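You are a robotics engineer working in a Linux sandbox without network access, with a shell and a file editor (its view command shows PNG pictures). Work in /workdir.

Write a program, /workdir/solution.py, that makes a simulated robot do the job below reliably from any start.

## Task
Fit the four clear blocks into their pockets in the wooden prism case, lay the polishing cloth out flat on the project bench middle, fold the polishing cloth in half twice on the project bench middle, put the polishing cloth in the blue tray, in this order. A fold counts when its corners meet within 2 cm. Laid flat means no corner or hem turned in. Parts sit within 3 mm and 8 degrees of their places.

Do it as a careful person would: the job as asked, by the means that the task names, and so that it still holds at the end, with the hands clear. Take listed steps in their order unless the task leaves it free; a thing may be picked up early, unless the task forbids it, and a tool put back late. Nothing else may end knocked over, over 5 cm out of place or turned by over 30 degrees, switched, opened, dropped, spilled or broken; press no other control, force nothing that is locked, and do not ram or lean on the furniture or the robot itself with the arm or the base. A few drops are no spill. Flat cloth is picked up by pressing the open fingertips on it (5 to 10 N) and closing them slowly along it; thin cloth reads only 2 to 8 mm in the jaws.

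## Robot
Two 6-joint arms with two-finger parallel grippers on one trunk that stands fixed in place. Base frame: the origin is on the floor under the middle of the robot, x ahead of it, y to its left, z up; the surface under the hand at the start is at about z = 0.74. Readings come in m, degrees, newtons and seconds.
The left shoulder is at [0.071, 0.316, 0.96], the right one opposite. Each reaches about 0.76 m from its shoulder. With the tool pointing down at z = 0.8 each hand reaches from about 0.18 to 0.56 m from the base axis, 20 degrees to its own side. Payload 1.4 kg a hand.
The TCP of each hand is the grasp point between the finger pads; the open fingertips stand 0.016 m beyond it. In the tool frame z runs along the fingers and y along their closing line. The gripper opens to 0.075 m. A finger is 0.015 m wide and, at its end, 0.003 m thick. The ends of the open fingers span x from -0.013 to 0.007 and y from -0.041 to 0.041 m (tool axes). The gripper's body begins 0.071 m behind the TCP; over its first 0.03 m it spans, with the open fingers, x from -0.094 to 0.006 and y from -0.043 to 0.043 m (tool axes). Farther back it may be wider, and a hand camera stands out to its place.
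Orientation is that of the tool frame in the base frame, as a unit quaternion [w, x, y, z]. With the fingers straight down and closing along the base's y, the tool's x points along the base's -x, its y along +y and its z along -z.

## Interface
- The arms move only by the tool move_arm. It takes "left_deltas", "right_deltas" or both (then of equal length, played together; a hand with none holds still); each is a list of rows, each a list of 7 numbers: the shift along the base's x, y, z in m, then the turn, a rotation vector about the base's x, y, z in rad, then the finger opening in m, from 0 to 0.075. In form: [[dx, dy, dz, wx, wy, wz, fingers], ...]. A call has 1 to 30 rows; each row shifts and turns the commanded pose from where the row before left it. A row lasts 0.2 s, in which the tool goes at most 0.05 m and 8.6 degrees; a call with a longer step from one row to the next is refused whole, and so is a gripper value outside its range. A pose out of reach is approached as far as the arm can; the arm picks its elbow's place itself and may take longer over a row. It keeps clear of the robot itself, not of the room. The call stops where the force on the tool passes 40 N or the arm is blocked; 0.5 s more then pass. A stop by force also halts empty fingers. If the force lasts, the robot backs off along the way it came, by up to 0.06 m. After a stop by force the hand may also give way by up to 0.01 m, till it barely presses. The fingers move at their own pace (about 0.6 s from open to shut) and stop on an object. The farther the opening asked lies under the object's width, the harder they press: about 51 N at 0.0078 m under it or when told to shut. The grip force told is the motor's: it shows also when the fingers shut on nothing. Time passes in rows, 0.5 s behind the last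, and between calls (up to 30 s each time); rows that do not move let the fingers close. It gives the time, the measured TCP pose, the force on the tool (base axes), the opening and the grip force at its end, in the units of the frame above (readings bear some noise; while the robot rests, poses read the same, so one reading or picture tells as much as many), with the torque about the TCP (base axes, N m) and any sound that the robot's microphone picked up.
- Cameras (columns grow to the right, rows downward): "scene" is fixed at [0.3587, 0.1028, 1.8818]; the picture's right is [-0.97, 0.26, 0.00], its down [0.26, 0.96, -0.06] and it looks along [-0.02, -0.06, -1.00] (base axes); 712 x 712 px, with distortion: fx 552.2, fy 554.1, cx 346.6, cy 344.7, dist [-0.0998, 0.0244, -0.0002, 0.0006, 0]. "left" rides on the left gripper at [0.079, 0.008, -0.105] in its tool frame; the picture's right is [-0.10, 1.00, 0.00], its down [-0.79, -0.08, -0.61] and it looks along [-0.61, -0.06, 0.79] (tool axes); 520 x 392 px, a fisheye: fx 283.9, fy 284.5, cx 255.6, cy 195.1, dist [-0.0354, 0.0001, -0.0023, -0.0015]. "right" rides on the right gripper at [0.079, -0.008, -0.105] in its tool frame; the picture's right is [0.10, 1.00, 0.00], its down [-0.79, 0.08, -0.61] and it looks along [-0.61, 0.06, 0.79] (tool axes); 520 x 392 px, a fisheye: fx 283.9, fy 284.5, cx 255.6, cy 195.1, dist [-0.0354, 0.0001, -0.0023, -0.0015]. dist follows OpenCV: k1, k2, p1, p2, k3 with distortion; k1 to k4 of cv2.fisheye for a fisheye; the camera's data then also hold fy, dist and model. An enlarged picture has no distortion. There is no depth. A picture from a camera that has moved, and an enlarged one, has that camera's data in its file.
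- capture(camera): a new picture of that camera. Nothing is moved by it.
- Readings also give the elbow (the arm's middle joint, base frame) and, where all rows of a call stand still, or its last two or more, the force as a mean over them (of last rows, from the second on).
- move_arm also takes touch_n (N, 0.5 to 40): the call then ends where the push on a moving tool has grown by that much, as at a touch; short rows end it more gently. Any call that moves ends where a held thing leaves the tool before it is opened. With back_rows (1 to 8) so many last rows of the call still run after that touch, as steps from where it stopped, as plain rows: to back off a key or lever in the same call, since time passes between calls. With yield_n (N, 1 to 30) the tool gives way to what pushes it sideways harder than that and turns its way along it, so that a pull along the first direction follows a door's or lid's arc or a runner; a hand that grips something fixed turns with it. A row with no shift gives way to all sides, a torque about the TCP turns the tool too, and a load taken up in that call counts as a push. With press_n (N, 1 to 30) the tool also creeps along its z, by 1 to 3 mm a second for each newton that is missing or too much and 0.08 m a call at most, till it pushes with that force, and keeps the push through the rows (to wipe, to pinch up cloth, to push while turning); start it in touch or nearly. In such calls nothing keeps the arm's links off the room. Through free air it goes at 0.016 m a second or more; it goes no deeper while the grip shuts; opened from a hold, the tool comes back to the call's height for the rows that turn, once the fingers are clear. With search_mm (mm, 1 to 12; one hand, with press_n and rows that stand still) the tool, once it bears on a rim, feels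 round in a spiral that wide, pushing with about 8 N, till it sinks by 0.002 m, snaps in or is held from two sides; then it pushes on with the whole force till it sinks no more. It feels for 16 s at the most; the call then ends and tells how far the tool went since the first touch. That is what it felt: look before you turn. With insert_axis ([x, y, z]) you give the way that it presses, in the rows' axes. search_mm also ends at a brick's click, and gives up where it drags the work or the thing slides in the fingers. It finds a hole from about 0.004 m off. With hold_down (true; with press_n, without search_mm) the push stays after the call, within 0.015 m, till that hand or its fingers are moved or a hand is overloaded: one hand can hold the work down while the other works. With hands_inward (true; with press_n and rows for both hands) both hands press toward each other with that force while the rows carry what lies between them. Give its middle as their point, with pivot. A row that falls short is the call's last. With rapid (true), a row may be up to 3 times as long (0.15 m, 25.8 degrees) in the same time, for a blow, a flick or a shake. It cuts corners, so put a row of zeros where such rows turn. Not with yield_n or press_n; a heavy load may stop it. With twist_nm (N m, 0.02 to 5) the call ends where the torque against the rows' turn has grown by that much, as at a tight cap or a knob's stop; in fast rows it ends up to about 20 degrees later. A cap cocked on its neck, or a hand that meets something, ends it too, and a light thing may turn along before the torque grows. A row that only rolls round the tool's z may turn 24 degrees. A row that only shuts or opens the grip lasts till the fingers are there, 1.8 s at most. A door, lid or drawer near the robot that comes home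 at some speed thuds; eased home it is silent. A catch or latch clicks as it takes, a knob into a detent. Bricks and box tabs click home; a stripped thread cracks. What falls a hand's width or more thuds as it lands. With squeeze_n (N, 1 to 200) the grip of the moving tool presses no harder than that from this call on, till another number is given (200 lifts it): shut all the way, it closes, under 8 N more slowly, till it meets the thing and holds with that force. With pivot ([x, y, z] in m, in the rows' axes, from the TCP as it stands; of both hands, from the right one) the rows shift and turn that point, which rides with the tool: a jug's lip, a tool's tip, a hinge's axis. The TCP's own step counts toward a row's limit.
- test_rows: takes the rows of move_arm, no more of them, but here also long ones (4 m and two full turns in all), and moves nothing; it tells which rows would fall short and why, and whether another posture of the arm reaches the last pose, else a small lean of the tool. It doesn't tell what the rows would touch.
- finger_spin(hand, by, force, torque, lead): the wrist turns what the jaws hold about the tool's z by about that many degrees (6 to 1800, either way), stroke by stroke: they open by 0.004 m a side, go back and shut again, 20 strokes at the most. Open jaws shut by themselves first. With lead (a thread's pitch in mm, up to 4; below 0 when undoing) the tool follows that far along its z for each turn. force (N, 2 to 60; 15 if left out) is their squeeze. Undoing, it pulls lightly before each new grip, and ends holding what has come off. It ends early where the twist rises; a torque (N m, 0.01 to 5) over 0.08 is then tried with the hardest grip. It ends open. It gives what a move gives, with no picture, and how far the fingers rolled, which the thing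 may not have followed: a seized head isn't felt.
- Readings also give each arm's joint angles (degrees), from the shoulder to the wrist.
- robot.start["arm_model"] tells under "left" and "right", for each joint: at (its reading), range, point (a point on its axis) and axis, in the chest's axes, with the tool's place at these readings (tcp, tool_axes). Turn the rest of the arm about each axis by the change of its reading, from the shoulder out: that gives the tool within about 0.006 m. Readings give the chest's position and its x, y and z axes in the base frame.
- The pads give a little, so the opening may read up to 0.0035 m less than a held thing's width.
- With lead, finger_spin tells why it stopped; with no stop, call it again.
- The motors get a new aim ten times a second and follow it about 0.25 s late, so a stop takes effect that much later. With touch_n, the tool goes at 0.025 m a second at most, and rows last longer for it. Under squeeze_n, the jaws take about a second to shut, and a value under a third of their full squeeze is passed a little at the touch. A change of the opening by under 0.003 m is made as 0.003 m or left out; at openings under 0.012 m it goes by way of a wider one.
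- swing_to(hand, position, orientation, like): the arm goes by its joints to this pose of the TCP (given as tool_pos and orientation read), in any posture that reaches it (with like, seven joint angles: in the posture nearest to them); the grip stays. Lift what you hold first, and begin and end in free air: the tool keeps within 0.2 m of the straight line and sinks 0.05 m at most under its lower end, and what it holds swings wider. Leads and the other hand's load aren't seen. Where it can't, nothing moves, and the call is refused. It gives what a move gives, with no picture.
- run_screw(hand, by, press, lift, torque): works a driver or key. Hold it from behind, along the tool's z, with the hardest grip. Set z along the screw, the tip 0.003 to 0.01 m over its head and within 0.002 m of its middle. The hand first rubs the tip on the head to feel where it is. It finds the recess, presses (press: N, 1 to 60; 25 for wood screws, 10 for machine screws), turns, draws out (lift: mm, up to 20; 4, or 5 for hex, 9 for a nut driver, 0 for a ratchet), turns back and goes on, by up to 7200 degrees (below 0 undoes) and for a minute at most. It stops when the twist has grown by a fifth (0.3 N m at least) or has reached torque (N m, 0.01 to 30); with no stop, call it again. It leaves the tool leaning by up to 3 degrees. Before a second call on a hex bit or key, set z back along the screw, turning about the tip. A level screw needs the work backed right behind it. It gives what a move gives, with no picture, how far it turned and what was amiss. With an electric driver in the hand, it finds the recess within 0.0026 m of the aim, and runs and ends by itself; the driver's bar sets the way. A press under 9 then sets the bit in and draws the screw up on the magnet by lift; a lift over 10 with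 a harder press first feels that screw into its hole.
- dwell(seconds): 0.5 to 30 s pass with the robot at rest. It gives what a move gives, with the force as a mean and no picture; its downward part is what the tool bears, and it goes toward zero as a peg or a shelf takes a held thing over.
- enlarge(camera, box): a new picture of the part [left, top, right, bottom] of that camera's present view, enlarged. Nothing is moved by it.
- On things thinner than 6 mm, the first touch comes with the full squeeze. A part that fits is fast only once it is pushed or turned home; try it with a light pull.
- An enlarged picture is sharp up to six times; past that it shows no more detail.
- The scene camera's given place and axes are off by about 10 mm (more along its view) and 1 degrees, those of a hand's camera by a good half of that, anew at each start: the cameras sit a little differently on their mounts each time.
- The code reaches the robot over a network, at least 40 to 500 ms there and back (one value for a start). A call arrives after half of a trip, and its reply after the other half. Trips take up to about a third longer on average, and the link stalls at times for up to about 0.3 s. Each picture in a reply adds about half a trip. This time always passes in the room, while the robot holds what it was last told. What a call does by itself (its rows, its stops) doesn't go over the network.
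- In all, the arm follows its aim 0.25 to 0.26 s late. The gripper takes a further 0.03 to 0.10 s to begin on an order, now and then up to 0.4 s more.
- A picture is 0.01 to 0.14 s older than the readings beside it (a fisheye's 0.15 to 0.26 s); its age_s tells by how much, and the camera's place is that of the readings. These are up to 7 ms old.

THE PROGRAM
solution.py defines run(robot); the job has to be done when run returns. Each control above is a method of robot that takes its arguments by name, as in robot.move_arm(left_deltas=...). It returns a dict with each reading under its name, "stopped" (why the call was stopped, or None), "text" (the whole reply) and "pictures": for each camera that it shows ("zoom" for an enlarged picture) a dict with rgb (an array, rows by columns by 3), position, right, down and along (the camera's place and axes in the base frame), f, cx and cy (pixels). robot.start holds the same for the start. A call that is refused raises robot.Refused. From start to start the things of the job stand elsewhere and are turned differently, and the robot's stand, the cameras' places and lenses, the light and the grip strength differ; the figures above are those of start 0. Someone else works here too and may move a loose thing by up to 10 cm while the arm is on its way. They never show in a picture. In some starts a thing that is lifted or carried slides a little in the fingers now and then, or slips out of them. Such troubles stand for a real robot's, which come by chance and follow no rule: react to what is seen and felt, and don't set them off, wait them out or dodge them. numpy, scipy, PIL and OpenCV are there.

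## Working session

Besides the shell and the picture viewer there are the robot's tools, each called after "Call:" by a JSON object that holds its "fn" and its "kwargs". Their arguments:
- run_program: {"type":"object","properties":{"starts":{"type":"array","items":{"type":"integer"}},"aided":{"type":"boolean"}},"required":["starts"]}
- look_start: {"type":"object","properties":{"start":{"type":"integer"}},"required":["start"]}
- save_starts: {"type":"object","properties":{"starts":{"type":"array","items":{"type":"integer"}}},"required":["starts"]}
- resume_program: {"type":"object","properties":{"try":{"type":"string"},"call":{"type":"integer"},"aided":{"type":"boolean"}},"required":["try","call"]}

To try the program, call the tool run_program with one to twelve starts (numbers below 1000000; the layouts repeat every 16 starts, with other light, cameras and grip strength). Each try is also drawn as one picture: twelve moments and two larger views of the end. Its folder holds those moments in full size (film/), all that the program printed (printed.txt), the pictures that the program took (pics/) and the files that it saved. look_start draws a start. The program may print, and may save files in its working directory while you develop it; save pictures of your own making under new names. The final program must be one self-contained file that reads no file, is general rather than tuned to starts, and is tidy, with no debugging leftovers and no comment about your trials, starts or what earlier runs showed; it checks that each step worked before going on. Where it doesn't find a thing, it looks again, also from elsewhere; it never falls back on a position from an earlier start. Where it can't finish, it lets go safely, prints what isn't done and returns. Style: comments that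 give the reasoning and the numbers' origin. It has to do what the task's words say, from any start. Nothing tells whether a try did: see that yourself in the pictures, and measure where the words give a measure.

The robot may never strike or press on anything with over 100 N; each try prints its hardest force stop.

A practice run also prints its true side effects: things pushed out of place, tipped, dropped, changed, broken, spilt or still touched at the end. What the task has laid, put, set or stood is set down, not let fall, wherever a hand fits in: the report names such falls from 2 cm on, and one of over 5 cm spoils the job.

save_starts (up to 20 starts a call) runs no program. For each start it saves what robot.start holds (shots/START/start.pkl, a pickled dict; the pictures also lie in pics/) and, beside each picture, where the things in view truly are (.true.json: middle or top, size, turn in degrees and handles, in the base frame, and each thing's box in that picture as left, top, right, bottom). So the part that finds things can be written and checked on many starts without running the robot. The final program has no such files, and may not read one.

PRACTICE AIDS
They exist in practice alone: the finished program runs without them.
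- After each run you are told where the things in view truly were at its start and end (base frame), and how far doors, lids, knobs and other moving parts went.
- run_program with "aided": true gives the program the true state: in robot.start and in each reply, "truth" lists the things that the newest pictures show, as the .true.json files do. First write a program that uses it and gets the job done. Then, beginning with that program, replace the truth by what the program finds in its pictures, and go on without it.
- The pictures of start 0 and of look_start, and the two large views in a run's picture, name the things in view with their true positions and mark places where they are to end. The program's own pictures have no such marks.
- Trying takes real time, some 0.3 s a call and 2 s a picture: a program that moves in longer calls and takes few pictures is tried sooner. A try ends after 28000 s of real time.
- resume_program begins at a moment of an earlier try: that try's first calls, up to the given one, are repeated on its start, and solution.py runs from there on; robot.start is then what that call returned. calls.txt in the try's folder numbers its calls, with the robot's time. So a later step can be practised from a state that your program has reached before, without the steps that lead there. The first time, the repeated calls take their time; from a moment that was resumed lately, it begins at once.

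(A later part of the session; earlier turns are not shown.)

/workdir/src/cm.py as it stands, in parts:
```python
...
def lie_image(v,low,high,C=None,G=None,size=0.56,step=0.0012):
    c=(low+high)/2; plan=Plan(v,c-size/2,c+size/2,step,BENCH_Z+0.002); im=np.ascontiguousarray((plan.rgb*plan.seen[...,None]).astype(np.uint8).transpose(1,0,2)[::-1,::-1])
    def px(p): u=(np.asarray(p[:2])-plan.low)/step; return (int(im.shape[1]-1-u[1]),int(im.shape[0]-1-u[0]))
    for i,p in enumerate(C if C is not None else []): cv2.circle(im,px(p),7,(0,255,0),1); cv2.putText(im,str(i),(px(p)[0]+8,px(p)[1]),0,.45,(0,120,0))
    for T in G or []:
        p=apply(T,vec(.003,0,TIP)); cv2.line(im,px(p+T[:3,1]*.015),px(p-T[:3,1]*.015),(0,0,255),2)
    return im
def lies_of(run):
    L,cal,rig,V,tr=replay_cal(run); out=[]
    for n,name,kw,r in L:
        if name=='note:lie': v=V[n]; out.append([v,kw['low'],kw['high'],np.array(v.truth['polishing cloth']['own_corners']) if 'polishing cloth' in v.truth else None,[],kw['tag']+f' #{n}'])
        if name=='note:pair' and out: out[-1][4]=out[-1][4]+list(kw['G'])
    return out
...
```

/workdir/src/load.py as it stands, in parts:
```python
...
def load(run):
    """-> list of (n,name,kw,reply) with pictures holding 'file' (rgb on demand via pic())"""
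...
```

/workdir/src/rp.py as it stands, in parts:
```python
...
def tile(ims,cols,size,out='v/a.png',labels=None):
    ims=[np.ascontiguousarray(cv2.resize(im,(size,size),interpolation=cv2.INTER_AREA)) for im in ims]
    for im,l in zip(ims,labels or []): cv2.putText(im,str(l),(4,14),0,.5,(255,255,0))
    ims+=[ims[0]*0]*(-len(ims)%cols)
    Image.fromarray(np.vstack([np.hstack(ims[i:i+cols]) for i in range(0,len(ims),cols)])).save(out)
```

View /workdir/v/a.png

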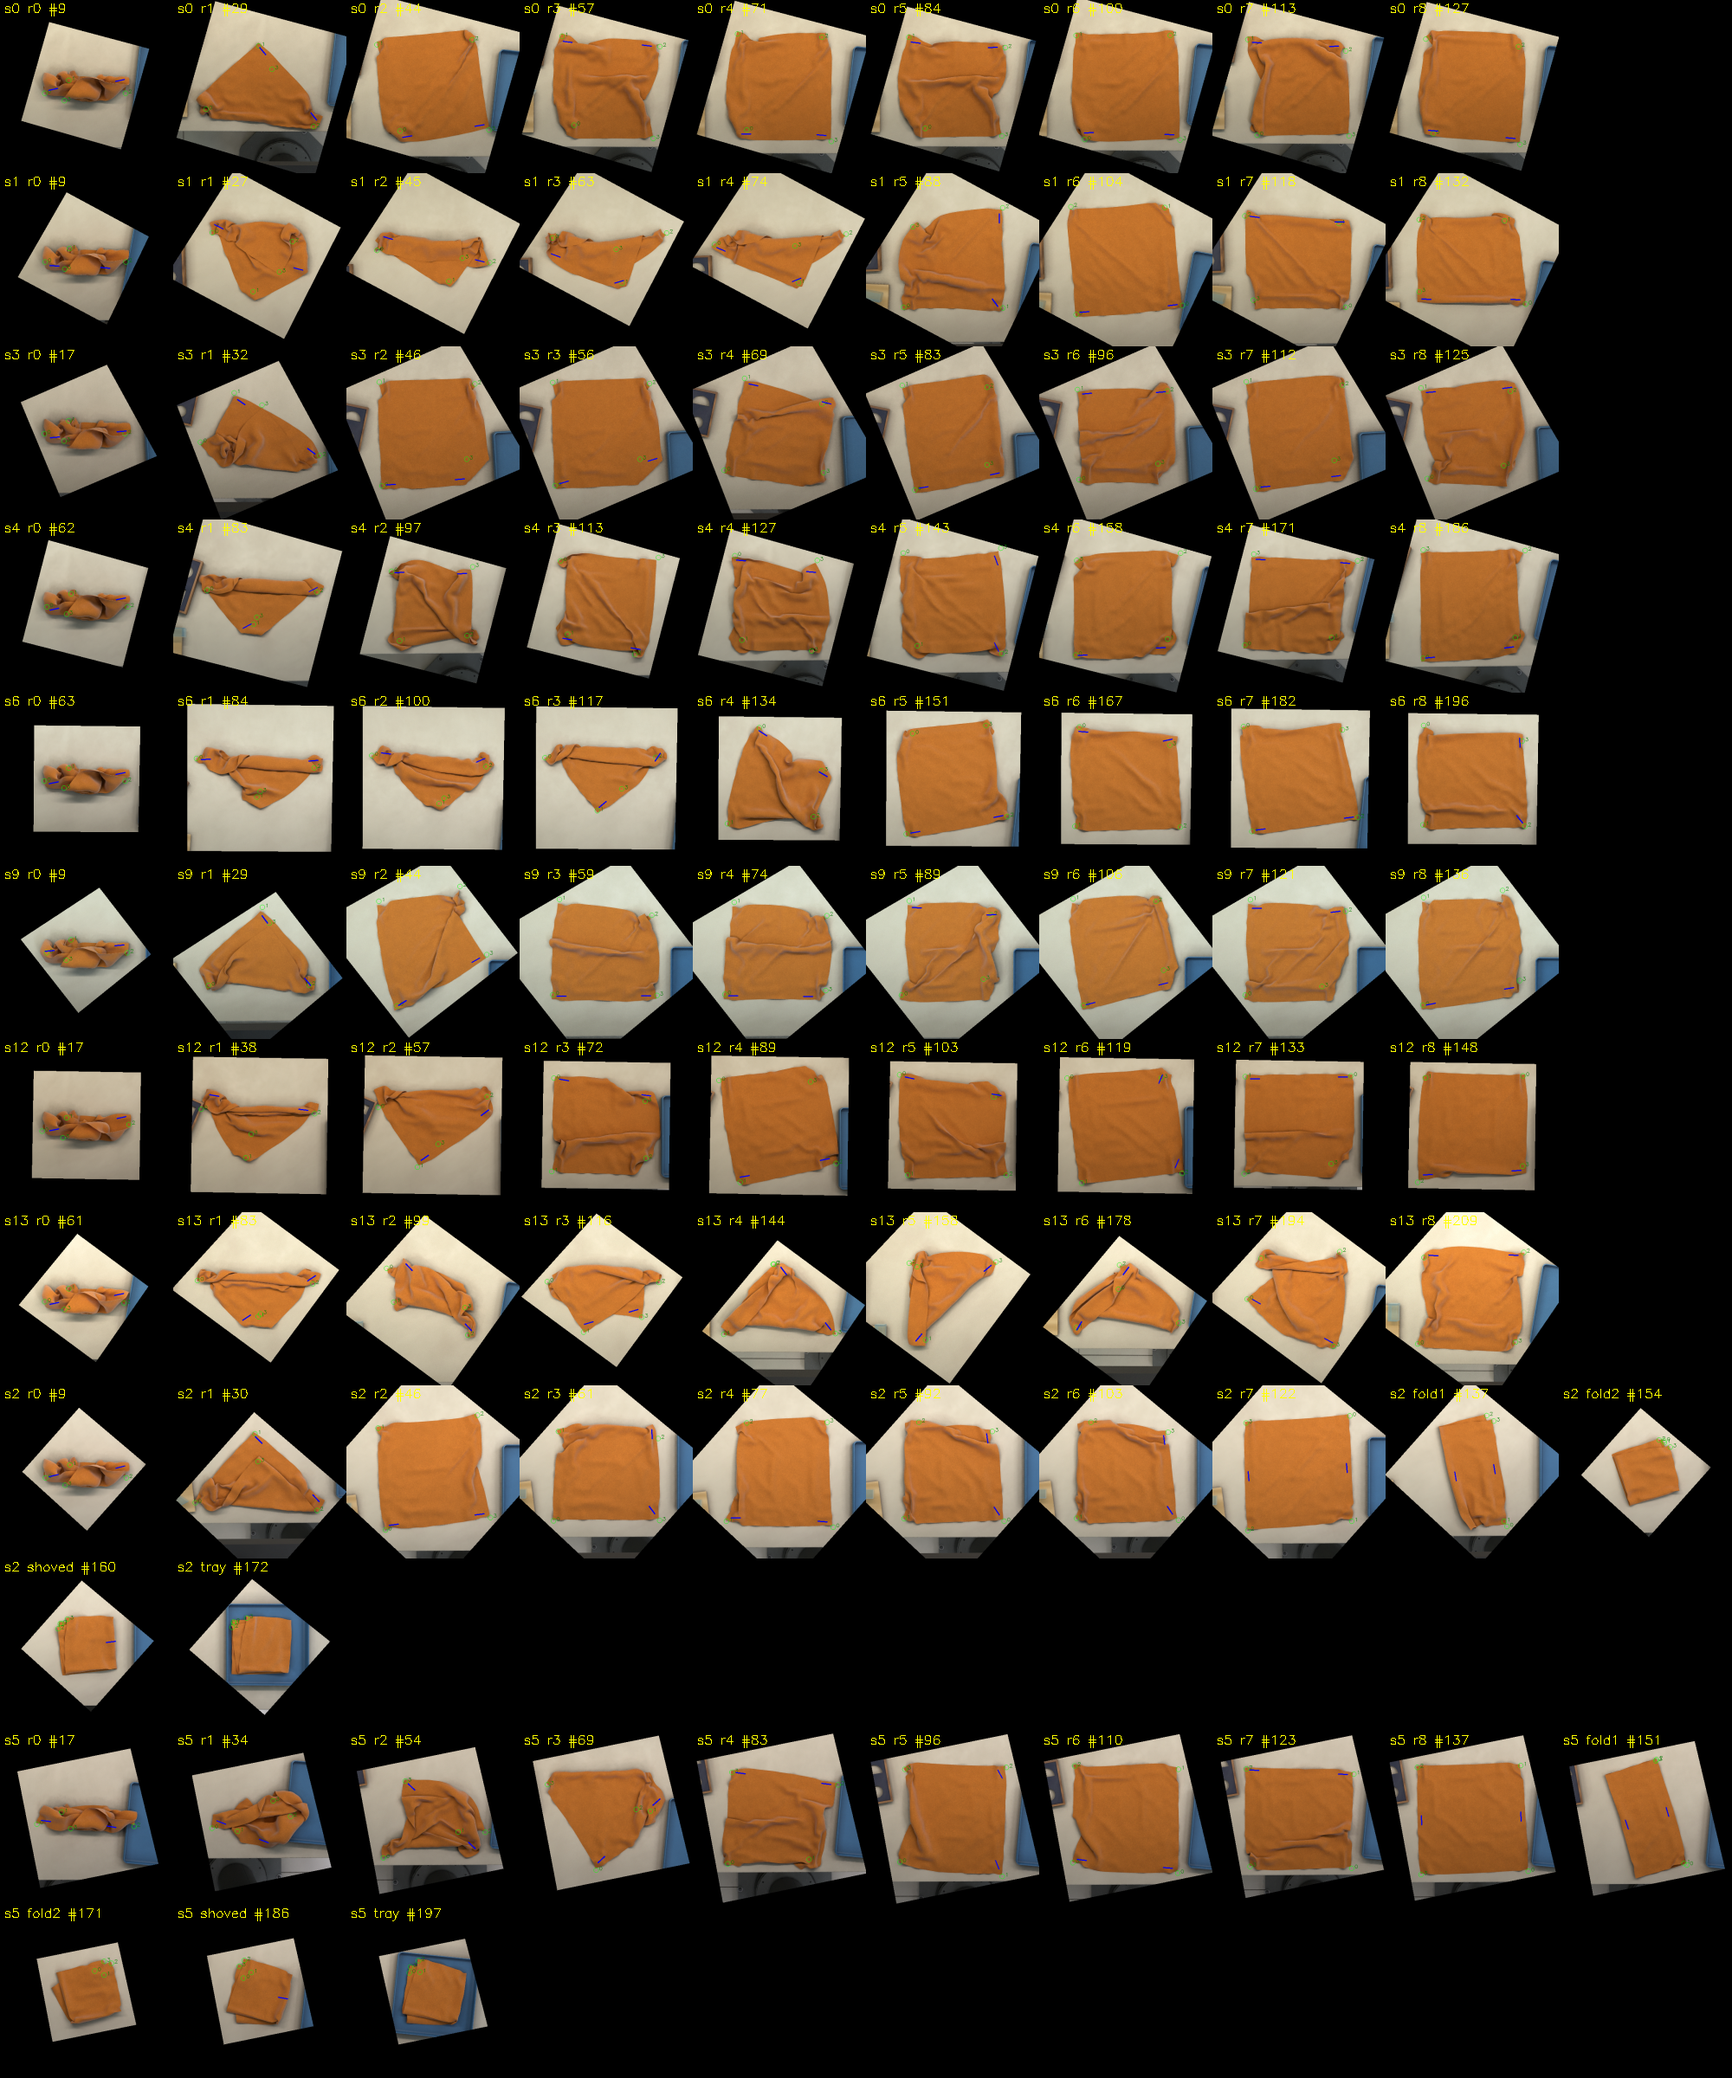

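```bash
cd /workdir; which gcc cc g++ clang tcc; python3 -c "import numba" ; pip list 2>/dev/null | head -30; cat src/hm.py; cat src/rp.py; ls runs/035_start5/pics | tail -30; ls runs/035_start5/film
```

```text
# hand-camera montage: python3 hm.py runfolder [camera] ; env CROP=l,t,r,b K=scale COLS FIRST LAST
import sys,os,cv2; from load import *
L=load('/workdir/runs/'+sys.argv[1]); cams=sys.argv[2:] or ['left','right']; ims=[]
l,t,r,b=map(int,os.environ.get('CROP','160,70,360,230').split(',')); k=float(os.environ.get('K',2)); cols=int(os.environ.get('COLS',3))
for n,cam,p,last,tr in shots(L):
    if cam in cams and int(os.environ.get('FIRST',0))<=n<=int(os.environ.get('LAST',9999)):
        im=cv2.resize(pic(p)['rgb'][t:b,l:r],None,fx=k,fy=k,interpolation=cv2.INTER_CUBIC); cv2.putText(im,f'{n} {cam} {last[cam+"_opening"]}',(4,14),0,.5,(0,255,0)); ims.append(im)
ims+=[ims[0]*0]*(-len(ims)%cols); Image.fromarray(np.vstack([np.hstack(ims[i:i+cols]) for i in range(0,len(ims),cols)])).save('/workdir/v/b.png')
import sys,json,time,glob; sys.path.insert(0,'/workdir/src'); from load import *
for f in sorted(glob.glob('/workdir/src/[a-z]_*.py'))+['/workdir/src/dev.py']: exec(compile(open(f).read(),f,'exec'))
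class Fake: pass
def replay(run,setup=None):
    L=load(run); rb=Fake(); st=dict(L[0][3]); st['pictures']={c:pic(p) for c,p in st['pictures'].items()}; rb.start=st
    rig=Rig(rb); out=[]; truth={t['name']:t for t in st.get('truth',[])}; what=None
    if setup: setup(rig)
    for n,name,kw,r in L[1:]:
        if name=='note:target': what=kw['what']
        if 'left_tool_pos' in r: rig.note(r)
        truth.update({t['name']:t for t in r.get('truth',[])})
        if name in('capture','enlarge'):
            p=pic(list(r['pictures'].values())[0]); h={'left':rig.left,'right':rig.right}.get(kw['camera'])
            v=h.own_view(p) if h else View(p)
            if not h: v.T=rig.scene.T
            v.what=what; what=None; v.n=n; v.hand=h; v.truth=dict(truth); v.file=p['file']; out.append(v)
    return rig,out,truth
def tpose(t): return level_pose(*t['centre'][:2],BENCH_Z,t['yaw']*DEG)
NAMES={'triangle':'triangular prism','half-round':'half-round block','oblong':'oblong block','round':'round block'}
def replay6(s):
    C=pickle.load(open('/workdir/v/cal6.pkl','rb'))[s]
    def setup(rig):
        for h,c in zip(rig.hands,C[0]): h.base,h.offsets,h.mount=c
        rig.scene.T=C[1]
    return replay(f'/workdir/runs/006_start{s}',setup)+(C,)
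def replay_cal(run):
    L=load(run); cal=[kw for n,name,kw,r in L if name=='note:cal'][0]
    def setup(rig):
        for h,c in zip(rig.hands,cal['hands']): h.base,h.offsets,h.mount=c
        rig.scene.T=cal['scene']
    rig,V,tr=replay(run,setup); return L,cal,rig,{v.n:v for v in V},tr
def draw(v,shape,T,k=1):
    im=cv2.resize(v.rgb,None,fx=k,fy=k,interpolation=cv2.INTER_CUBIC)
    p,_,_=shape.edges(apply(inverse(T),v.T[:3,3]))
    for u in v.project(apply(T,p)): cv2.circle(im,tuple(np.round((u+.5)*k-.5).astype(int)),1,(255,0,0),-1)
    return im
def tile(ims,cols,size,out='v/a.png',labels=None):
    ims=[np.ascontiguousarray(cv2.resize(im,(size,size),interpolation=cv2.INTER_AREA)) for im in ims]
    for im,l in zip(ims,labels or []): cv2.putText(im,str(l),(4,14),0,.5,(255,255,0))
    ims+=[ims[0]*0]*(-len(ims)%cols)
    Image.fromarray(np.vstack([np.hstack(ims[i:i+cols]) for i in range(0,len(ims),cols)])).save(out)
168_zoom.json
168_zoom.png
174_right.json
174_right.png
182_scene.json
182_scene.png
183_zoom.json
183_zoom.png
195_right.json
195_right.png
196_left.json
196_left.png
198_right.json
198_right.png
204_scene.json
204_scene.png
205_zoom.json
205_zoom.png
213_scene.json
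213_scene.png
214_zoom.json
214_zoom.png
219_scene.json
219_scene.png
220_zoom.json
220_zoom.png
231_scene.json
231_scene.png
232_zoom.json
232_zoom.png
00_0s.png
01_32s.png
02_56s.png
03_102s.png
04_138s.png
05_210s.png
06_262s.png
07_375s.png
08_441s.png
09_582s.png
10_625s.png
11_662s.pngwhich: no gcc in (/usr/local/sbin:/usr/local/bin:/usr/sbin:/usr/bin:/sbin:/bin)
which: no cc in (/usr/local/sbin:/usr/local/bin:/usr/sbin:/usr/bin:/sbin:/bin)
which: no g++ in (/usr/local/sbin:/usr/local/bin:/usr/sbin:/usr/bin:/sbin:/bin)
which: no clang in (/usr/local/sbin:/usr/local/bin:/usr/sbin:/usr/bin:/sbin:/bin)
which: no tcc in (/usr/local/sbin:/usr/local/bin:/usr/sbin:/usr/bin:/sbin:/bin)
Traceback (most recent call last):
  File "<string>", line 1, in <module>
    import numba
ModuleNotFoundError: No module named 'numba'
```

```bash
cd /workdir/src; cat > z1.py <<'E'
from cm import *
import sys
ims=[];labels=[]
for s in (5,2):
    for o in lies_of(f'/workdir/runs/035_start{s}')[-5:-1]:
        size=0.42 if o[5][:5] in('fold1',) or o[5][0]=='r' else 0.3
        ims.append(lie_image(*o[:5],size=size,step=size/500)); labels.append(f's{s} {o[5]}')
tile(ims,4,500,'/workdir/v/a.png',labels)
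E
python3 z1.py
```

```text
(no output)
```

View /workdir/v/a.png

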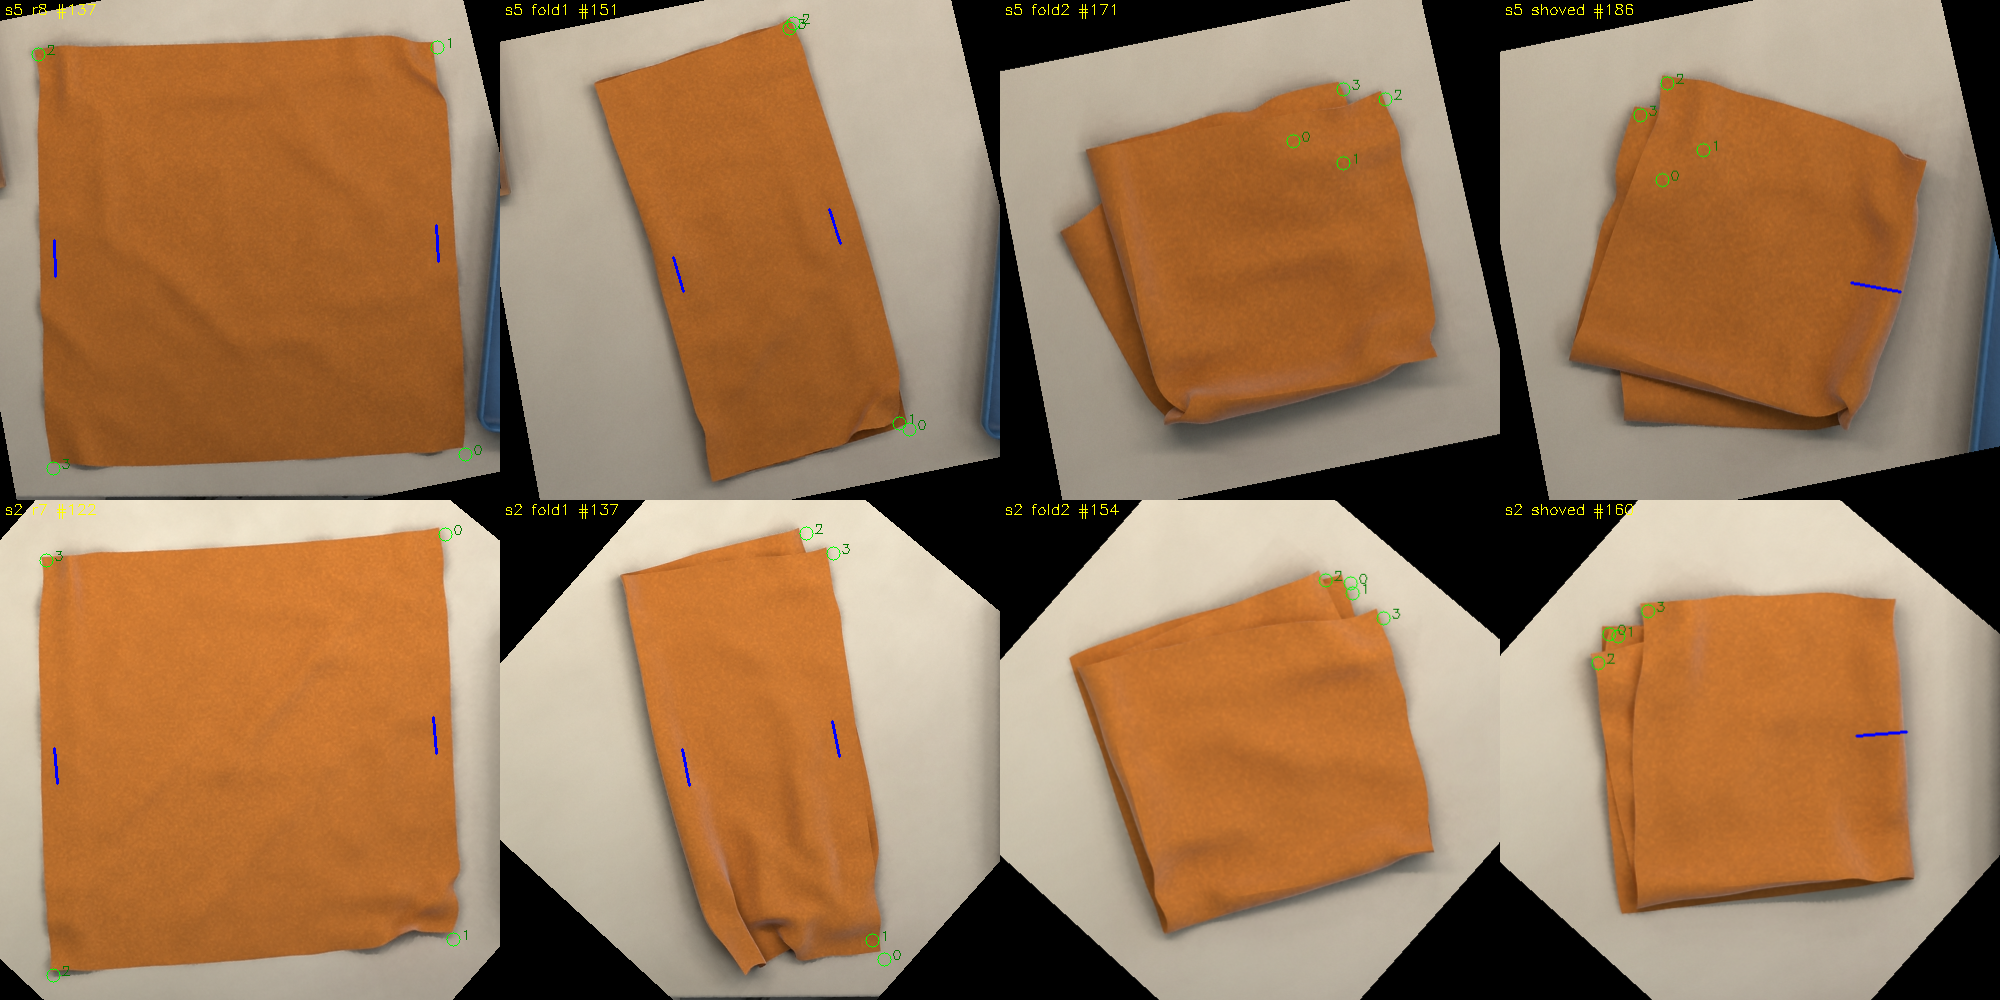

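```bash
cd /workdir; for s in 5 2; do grep -A30 "== r[78] share [01].[90][91]" runs/035_start$s/log.txt | grep -v "^ tips" | cut -c1-200 | head -32; done; cd src; CROP=60,0,460,300 K=1.25 COLS=4 FIRST=138 python3 hm.py 035_start5
```

```text
137 == r8 share 1.01 quad [354. 348. 337. 351.] flaw 9 open 0.97 top 0.751 mid [0.457 0.093] d01,23,12,03,02,13 [343. 347. 335. 346. 492. 478.] 
 fold strain 3.161227525556091e-33 92.2732984089426 0.3215729200444579
   140 right shut [ 5.6  0.2  0.8  0.1 -0.5  0.6] F [ 0.57  0.08 11.29] 0.0017 57.1 [92. 10.]
   140 left shut [ 0.  -1.6 -1.2  0.1  0.2  0.8] F [-0.58 -0.1  10.25] 0.0017 57.1 [92. 10.]
   up [0.0017, 0.0017]
143 == hang  open 0.09 top 0.938 mid [0.466 0.092] d01,23,12,03,02,13 [ 13.   8. 345. 338. 345. 338.] C [[4, -171, -4], [10, -170, 8], [-6, 174, -2], [-10, 167, -1]] [0.0017, 0.0017]
151 == fold1 share 0.51 quad [173. 354. 174. 348.] flaw 9 open 0.5 top 0.755 mid [0.488 0.014] d01,23,12,03,02,13 [ 10.   7. 348. 352. 355. 345.] 
 fold strain 0.7209707087555178 107.19853352038174 0.1393674185282744
   155 right shut [ 2.7 -1.4  2.6 -0.4 -0.5  0.5] F [-0.57 -0.22 10.39] 0.0022 57.1 [107.  26.]
   155 left shut [-2.2 -0.6  0.2  0.7  1.   0.6] F [-0.12 -0.26  9.88] 0.0017 56.8 [-73.  37.]
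   up [0.0022, 0.0017]
   159 left shut [-2.  -1.5  0.1  0.5  1.3  0.3] F [-0.77 -0.13 10.98] 0.0025 57.4 [-73.  37.]
   up [0.0022]
165 == hang  open 0.08 top 0.938 mid [0.487 0.036] d01,23,12,03,02,13 [14. 23. 44. 31. 48. 31.] C [[-19, 8, -5], [-17, 4, 8], [22, -16, 1], [12, 4, -4]] [0.0022, 0.0022]
171 == fold2 share 0.28 quad [175. 177. 218. 178.] flaw 34 open 0.27 top 0.775 mid [0.52 0.06] d01,23,12,03,02,13 [33. 26. 46. 43. 60. 44.] C [[-11, 29, -3], [-24, -1, 4], [14, -26, -1], [20, -1, -1]]
   tray grip 0.0028 [0.44 0.03 0.33]
find tray [ 0.4333 -0.1548  0.7409] 84.16329176812373 0.9423076923076923
 shove left -90.0 74.49772991705865
186 == shoved share 0.28 quad [175. 182. 217. 181.] flaw 34 open 0.28 top 0.774 mid [0.527 0.164] d01,23,12,03,02,13 [31. 25. 46. 41. 58. 44.] C [[-29, 4, -3], [-11, -21, 3], [29, 1, -1], [10, 17, 0]]
   190 right shut [ 3.2  0.6  2.1  0.5 -0.1  0.7] F [ 1.    0.17 11.45] 0.0025 16.7 [-10.  10.]
   up [0.0025]
197 == tray share 0.30 quad [174. 190. 219. 183.] flaw 24 open 0.28 top 0.773 mid [ 0.52  -0.094] d01,23,12,03,02,13 [35. 33. 39. 20. 50. 35.] C [[-15, 17, -2], [-13, -18, 3], [25, -13, -2], [4, 13, 0
end 197 2489.769855737686
122 == r7 share 0.99 quad [347. 338. 340. 350.] flaw 10 open 0.95 top 0.755 mid [0.436 0.21 ] d01,23,12,03,02,13 [340. 348. 337. 336. 495. 467.] 
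 fold strain 0.015625000000000014 94.58540291080206 0.3192856617187512
   126 right shut [ 1.7 -1.1  5.   0.5 -0.5  0.3] F [-0.53 -0.84 12.44] 0.0018 58.7 [95. 15.]
   126 left shut [-4.1 -0.1 -2.  -0.1  0.4  0.5] F [-0.4   0.1  11.45] 0.0018 58.4 [95. 10.]
   up [0.0018, 0.0018]
129 == hang  open 0.08 top 0.934 mid [0.427 0.208] d01,23,12,03,02,13 [ 14.  12. 338. 338. 349. 327.] C [[14, -174, -3], [12, -163, 6], [-16, 174, 1], [-11, 163, -2]] [0.0018, 0.0018]
137 == fold1 share 0.48 quad [148. 363. 181. 339.] flaw 23 open 0.47 top 0.769 mid [0.417 0.122] d01,23,12,03,02,13 [ 19.  29. 347. 344. 364. 327.] 
 fold strain 0.9817155724407653 100.63954864451183 0.1298794475136452
   141 right shut [ 4.1 -1.   5.9  1.  -0.7  0.2] F [-0.43 -1.29 12.17] 0.0022 50.4 [101.  28.]
   141 left shut [-2.5  0.6 -0.6  0.1  0.8  0.3] F [-0.24  0.1  12.11] 0.0068 11.8 [-79.  39.]
   up [0.0022, 0.0022]
147 == hang  open 0.06 top 0.933 mid [0.419 0.138] d01,23,12,03,02,13 [ 8. 41. 21. 34. 28. 33.] C [[-9, -6, -8], [-6, 2, -5], [9, 16, -7], [6, -13, 22]] [0.0022, 0.0022]
154 == fold2 share 0.27 quad [174. 177. 187. 178.] flaw 17 open 0.26 top 0.762 mid [0.499 0.138] d01,23,12,03,02,13 [ 7. 42. 18. 29. 15. 24.] C [[6, 2, -2], [0, 1, 2], [8, 16, 1], [-15, -19, 0]] 
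 shove left -90.0 83.95166275468158
160 == shoved share 0.27 quad [178. 174. 181. 185.] flaw 15 open 0.26 top 0.762 mid [0.472 0.221] d01,23,12,03,02,13 [ 7. 43. 20. 27. 19. 23.] C [[1, 5, -3], [0, 0, 2], [-16, 12, 1], [15, -18, 1]] 
  STOP pinch stopped in row 11 (right hand): the held thing left the tool; the commanded pose is now the measured one
   165 right shut [ 3.  -2.3  6.9 -0.4 -0.4  0.2] F [-0.8  -1.61 10.32] 0.004 0.1 [5. 9.]
   up [0.0018]
172 == tray share 0.29 quad [180. 194. 182. 185.] flaw 10 open 0.28 top 0.767 mid [ 0.49  -0.046] d01,23,12,03,02,13 [ 6. 57. 15. 45. 19. 45.] C [[3, 10, -4], [-2, 9, 1], [-16, 15, 1], [15, -33, 2]] 
end 172 2008.4843821525574
```

View /workdir/v/b.png

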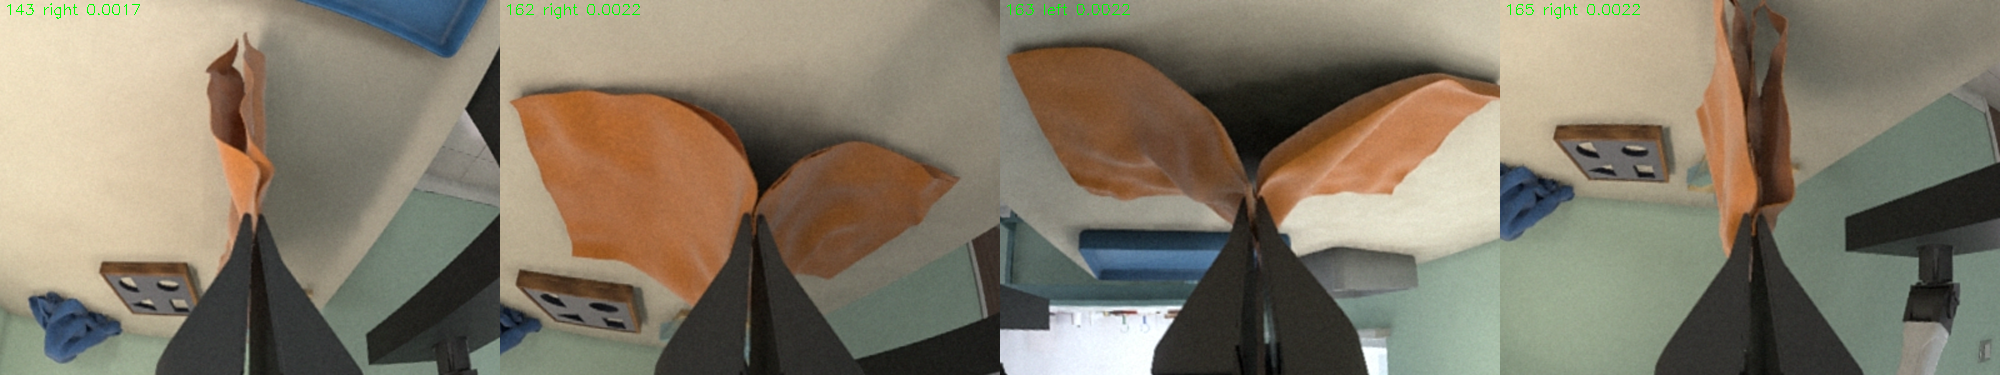

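```bash
cd /workdir; sed -n 100,135p runs/035_start5/calls.txt | cut -c1-200; cd src; cat > z2.py <<'E'
from load import *
import numpy as np
L=load('/workdir/runs/035_start5'); t=0; rows=0; pics=0; moves=0; gaps=[]
for n,name,kw,r in L:
    if 't' in r:
        k=max(len(kw.get('left_deltas',[])),len(kw.get('right_deltas',[]))) if name=='move_arm' else 0
        if 124<=n<=137: print(n,name,k,round(r['t']-t,1),round(r['t']-t-0.2*k,1))
        rows+=k; moves+=name=='move_arm'; t=r['t']
    elif name in('capture','enlarge'):
        pics+=1
        if 124<=n<=137: print(n,name)
print(t,rows*0.2,moves,pics)
E
python3 z2.py
```

```text
100 342.4 s move_arm
101 343.9 s move_arm
102 351.3 s move_arm
103 353.0 s move_arm
104 359.3 s move_arm
105 364.3 s move_arm
106 366.0 s move_arm
107 368.1 s move_arm
108 374.9 s move_arm
109 375.1 s capture
110 375.5 s enlarge
111 381.7 s move_arm
112 383.6 s move_arm
113 389.1 s move_arm
114 390.4 s move_arm
115 395.6 s move_arm
116 397.5 s move_arm
117 404.0 s move_arm
118 409.0 s move_arm
119 410.7 s move_arm
120 412.7 s move_arm
121 418.3 s move_arm
122 418.5 s capture
123 418.9 s enlarge
124 423.6 s move_arm
125 427.5 s move_arm
126 429.5 s move_arm
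127 439.4 s move_arm
128 440.7 s move_arm
129 446.7 s move_arm
130 448.2 s move_arm
131 454.2 s move_arm
132 459.0 s move_arm
133 460.7 s move_arm
134 462.8 s move_arm
135 469.6 s move_arm
124 move_arm 16 5.3 2.1
125 move_arm 16 3.9 0.7
126 move_arm 6 2.0 0.8
127 move_arm 14 9.9 7.1
128 move_arm 3 1.3 0.7
129 move_arm 20 6.0 2.0
130 move_arm 4 1.5 0.7
131 move_arm 20 6.0 2.0
132 move_arm 20 4.8 0.8
133 move_arm 4 1.7 0.9
134 move_arm 6 2.1 0.9
135 move_arm 30 6.8 0.8
136 capture
137 enlarge
660.9 384.40000000000003 159 38
```

```bash
cd /workdir; sed -n 1,275p src/a_geom.py
```

```text
import functools
import itertools
import math
import re
from collections import namedtuple

import cv2
import numpy as np
from scipy import linalg, ndimage
from scipy.optimize import least_squares, linear_sum_assignment
from scipy.spatial.distance import cdist
from scipy.spatial.transform import Rotation

# ---------------------------------------------------------------------------
# Geometry. Poses are 4 x 4 matrices; lengths are in m and angles in rad.
# ---------------------------------------------------------------------------

DEG = math.pi / 180
EX, EY, EZ = np.eye(3)
BENCH_Z = 0.74        # the bench's top, from the robot's description
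TIP = 0.016           # the fingertips stand this far beyond the TCP
OPEN = 0.075          # the widest opening of a gripper


def vec(*values):
    return np.array(values, float)


def unit(v):
    return v / (np.linalg.norm(v) + 1e-12)


def cross2(a, b):
    return a[..., 0] * b[..., 1] - a[..., 1] * b[..., 0]


def heading(v):
    return np.arctan2(v[1], v[0])


def along(angle):
    """The level unit vector with this heading."""
    return vec(math.cos(angle), math.sin(angle), 0.0)


def wrap(angle, period=2 * math.pi):
    return (angle + period / 2) % period - period / 2


def turn(rotvec):
    return cv2.Rodrigues(np.asarray(rotvec, float))[0]


def rotvec_of(R):
    return Rotation.from_matrix(R).as_rotvec()


def pose(R=None, p=(0, 0, 0)):
    T = np.eye(4)
    if R is not None:
        T[:3, :3] = R
    T[:3, 3] = p
    return T


def inverse(T):
    return pose(T[:3, :3].T, -T[:3, :3].T @ T[:3, 3])


def apply(T, points):
    return np.asarray(points) @ T[:3, :3].T + T[:3, 3]


def shifted(T, shift):
    return pose(T[:3, :3], T[:3, 3] + shift)


def raised(T, dz):
    return shifted(T, EZ * dz)


def nudged(T, x):
    """T turned by x[3:] about its own origin and shifted by x[:3] (outer axes)."""
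    return pose(turn(x[3:6]) @ T[:3, :3], T[:3, 3] + x[:3])


def gap(A, B):
    """The six numbers for which nudged(A, gap) is B."""
    return np.r_[B[:3, 3] - A[:3, 3], rotvec_of(B[:3, :3] @ A[:3, :3].T)]


def level_pose(x, y, z, yaw):
    return pose(turn(EZ * yaw), (x, y, z))


def tool_axes(facing, lean=0.0):
    """Fingers down, the hand's camera looking toward the heading `facing`, the jaws
    closing across it. `lean` swings the fingertips forward, about the closing line."""
    return turn(EZ * facing) @ turn(EY * (math.pi - lean))


# ---------------------------------------------------------------------------
# The arm. The numbers are robot.start["arm_model"] of the left arm, turned back
# to zero readings, in the base frame; the right arm is its mirror image.
# ---------------------------------------------------------------------------

JOINT_POINTS = np.array([[0.06, 0.3, 0.96], [0.08, 0.3, 0.96], [0.08, 0.3, 1.224],
                         [0.02, 0.3, 1.469], [0.02, 0.3, 1.543], [0.02, 0.3, 1.543]])
JOINT_AXES = np.array([-EZ, EY, EY, EY, -EX, EY])
TOOL_AT_ZERO = pose(np.array([[1.0, 0, 0], [0, 0, -1], [0, 1, 0]]), (0.064, 0.1337, 1.543))
JOINT_LOW = vec(-148, -88, 2, -88, 2, -118) * DEG
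JOINT_HIGH = vec(173, 118, 175, 88, 178, 118) * DEG
MIRROR = np.diag([1.0, -1.0, 1.0, 1.0])


def link_frames(q):
    """How far each link of the left arm is carried from its place at zero readings."""
    frames, T = [], np.eye(4)
    for angle, point, axis in zip(q, JOINT_POINTS, JOINT_AXES):
        R = turn(axis * angle)
        T = T @ pose(R, point - R @ point)
        frames.append(T)
    return frames


def forward(side, q):
    T = link_frames(q)[-1] @ TOOL_AT_ZERO
    return T if side == "left" else MIRROR @ T @ MIRROR


def joints_for(side, T):
    """The elbow-up joint angles for a tool pose, limits aside; too far off, the arm is straight."""
    if side == "right":
        T = MIRROR @ T @ MIRROR
    wrist = apply(T, apply(inverse(TOOL_AT_ZERO), JOINT_POINTS[5])) - JOINT_POINTS[0]
    azimuth = heading(wrist)
    R = turn(-EZ * azimuth) @ T[:3, :3]
    q5 = math.acos(np.clip(-R[1, 2], -1, 1))
    pitch = math.atan2(R[0, 2], R[2, 2]) % (2 * math.pi)
    upper, fore, crank, last = 0.264, math.hypot(0.06, 0.245), math.atan2(0.06, 0.245), 0.074
    r = math.hypot(wrist[0], wrist[1]) - 0.02 - last * math.sin(pitch)
    z = wrist[2] - last * math.cos(pitch)
    cosine = np.clip((r * r + z * z - upper ** 2 - fore ** 2) / (2 * upper * fore), -1, 1)
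    bend = math.acos(cosine)
    q2 = math.atan2(r, z) - math.atan2(fore * math.sin(bend), upper + fore * cosine)
    rest = turn(EX * q5) @ turn(-EY * pitch) @ R @ TOOL_AT_ZERO[:3, :3].T
    return vec(-azimuth, q2, bend + crank, pitch - q2 - bend - crank, q5,
               math.atan2(rest[0, 2], rest[0, 0]))


def spare(q):
    """By how much the tightest joint stays inside its range (< 0: out of reach).
    The elbow counts from 25 degrees, as the arm is stretched straight at 14."""
    return min((q - JOINT_LOW).min(), (JOINT_HIGH - q).min(), q[2] - 25 * DEG)


def box_points(low, high, counts):
    grid = np.meshgrid(*[np.linspace(a, b, n) for a, b, n in zip(low, high, counts)])
    return np.stack(grid, -1).reshape(-1, 3)


# A finger's corners (tool axes, y from its inner face): a wedge, measured in the hand's pictures.
FINGER = np.array([[0.006, 0, TIP], [0.006, 0.003, TIP], [-0.001, 0, TIP], [-0.001, 0.003, TIP],
                   [0.006, 0, -0.06], [0.006, 0.028, -0.06], [-0.055, 0, -0.06], [-0.055, 0.02, -0.06]])
# The hand behind its fingers (tool axes): the jaws' rail and body, the wrist, and the camera.
HAND_BODY = np.r_[box_points((-0.05, -0.055, -0.075), (0.008, 0.055, -0.06), (3, 5, 2)),
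                  box_points((-0.094, -0.043, -0.21), (0.006, 0.043, -0.071), (4, 3, 4)),
                  box_points((0.06, -0.028, -0.13), (0.1, 0.028, -0.092), (2, 3, 2))]


def fingers_at(opening):
    return [(FINGER + EY * opening / 2) * vec(1, side, 1) for side in (1, -1)]


def finger_points(opening):
    """Points along the fingers' edges, closest together toward the tips."""
    shares = vec(0, 0.06, 0.13, 0.22, 0.33, 0.48, 0.7, 1)[:, None, None]
    return np.concatenate([(finger[:4] + (finger[4:] - finger[:4]) * shares).reshape(-1, 3)
                           for finger in fingers_at(opening)])


HAND_OUTLINE = np.r_[HAND_BODY, finger_points(0.04)[::3]]


def distance_to_line(points, a, b):
    """From each point to the straight piece a-b."""
    share = np.clip((points - a) @ (b - a) / ((b - a) @ (b - a) + 1e-12), 0, 1)
    return np.linalg.norm(points - a - share[..., None] * (b - a), axis=-1)


def self_clearance(q):
    """How far the hand stays off the upper arm, the shoulder, the camera mast and the plate that
    carries the shoulders, beyond the margins at which test_rows begins to object."""
    frames = link_frames(q)
    points = apply(frames[-1] @ TOOL_AT_ZERO, HAND_OUTLINE)
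    x, y, z = points.T
    upper_arm = apply(frames[0], JOINT_POINTS[1]), apply(frames[1], JOINT_POINTS[2])
    return min(distance_to_line(points, *upper_arm).min() - 0.058,
               distance_to_line(points, JOINT_POINTS[0] - 0.08 * EZ, JOINT_POINTS[0]).min() - 0.078,
               np.hypot(x, y).min() - 0.09,
               np.max([x - 0.18, np.abs(y) - 0.45, 0.78 - z, z - 0.846], 0).min())


# ---------------------------------------------------------------------------
# Pictures
# ---------------------------------------------------------------------------

class View:
    """A picture with its lens. `given` is the camera pose that came with it (x right,
    y down, z along); `T` is the best knowledge of where the camera truly was."""

    def __init__(self, picture):
        self.rgb = picture["rgb"]
        self.size = vec(self.rgb.shape[1], self.rgb.shape[0])
        self.f = vec(picture["f"], picture.get("fy", picture["f"]))
        self.centre = vec(picture["cx"], picture["cy"])
        self.model = picture.get("model")
        self.dist = np.array(picture.get("dist", np.zeros(5)), float)
        u, _, vt = np.linalg.svd(np.array([picture["right"], picture["down"], picture["along"]]).T)
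        self.given = pose(u @ vt, picture["position"])
        self.T = self.given
        self.blind = None     # a mask of the pixels that the hand itself covers

    def pixels_of(self, local):
        """Pixels of points in the camera's own frame."""
        k, xy, z = self.dist, local[..., :2], local[..., 2:]
        if self.model == "fisheye":
            r = np.linalg.norm(xy, axis=-1, keepdims=True) + 1e-12
            a = np.arctan2(r, z)
            a2 = np.minimum(a * a, 2.0)
            xy = xy / r * a * (1 + a2 * (k[0] + a2 * (k[1] + a2 * (k[2] + a2 * k[3]))))
        else:
            xy = xy / np.maximum(z, 1e-4)
            if self.model:
                x, y = xy[..., 0], xy[..., 1]
                r2 = np.minimum(x * x + y * y, 2.0)
                gain = 1 + r2 * (k[0] + r2 * (k[1] + r2 * k[4]))
                xy = np.stack([x * gain + 2 * k[2] * x * y + k[3] * (r2 + 2 * x * x),
                               y * gain + 2 * k[3] * x * y + k[2] * (r2 + 2 * y * y)], -1)
        return xy * self.f + self.centre

    def project(self, points):
        return self.pixels_of(apply(inverse(self.T), points))

    def rays(self, pixels):
        """Unit directions (base axes) in which these pixels look."""
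        pixels = np.asarray(pixels, float)
        xy = ((pixels - self.centre) / self.f).reshape(-1, 1, 2)
        if self.model == "fisheye":
            xy = cv2.fisheye.undistortPoints(xy, np.eye(3), self.dist)
        elif self.model:
            xy = cv2.undistortPoints(xy, np.eye(3), self.dist)
        d = np.c_[xy.reshape(-1, 2), np.ones(len(xy))] @ self.T[:3, :3].T
        return (d / np.linalg.norm(d, axis=1, keepdims=True)).reshape(pixels.shape[:-1] + (3,))

    def on_level(self, pixels, z):
        """Where these pixels' rays meet the level plane at height z."""
        d = self.rays(pixels)
        return self.T[:3, 3] + d * ((z - self.T[2, 3]) / np.minimum(d[..., 2:], -1e-3))

    def shows(self, pixels, margin=2):
        return np.all((pixels >= margin) & (pixels <= self.size - 1 - margin), axis=-1)

    def hidden(self, pixels):
        if self.blind is None:
            return np.zeros(pixels.shape[:-1], bool)
        cells = np.clip(np.round(pixels), 0, self.size - 1).astype(int)
        return self.blind[cells[..., 1], cells[..., 0]] > 0


def sample(image, pixels):
    """Bilinear values of an image at an array of pixel places."""
    flat = np.ascontiguousarray(pixels, np.float32).reshape(-1, pixels.shape[-2], 2)
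    values = cv2.remap(image, flat, None, cv2.INTER_LINEAR, borderMode=cv2.BORDER_REPLICATE)
    return values.reshape(pixels.shape[:-1] + image.shape[2:])
```

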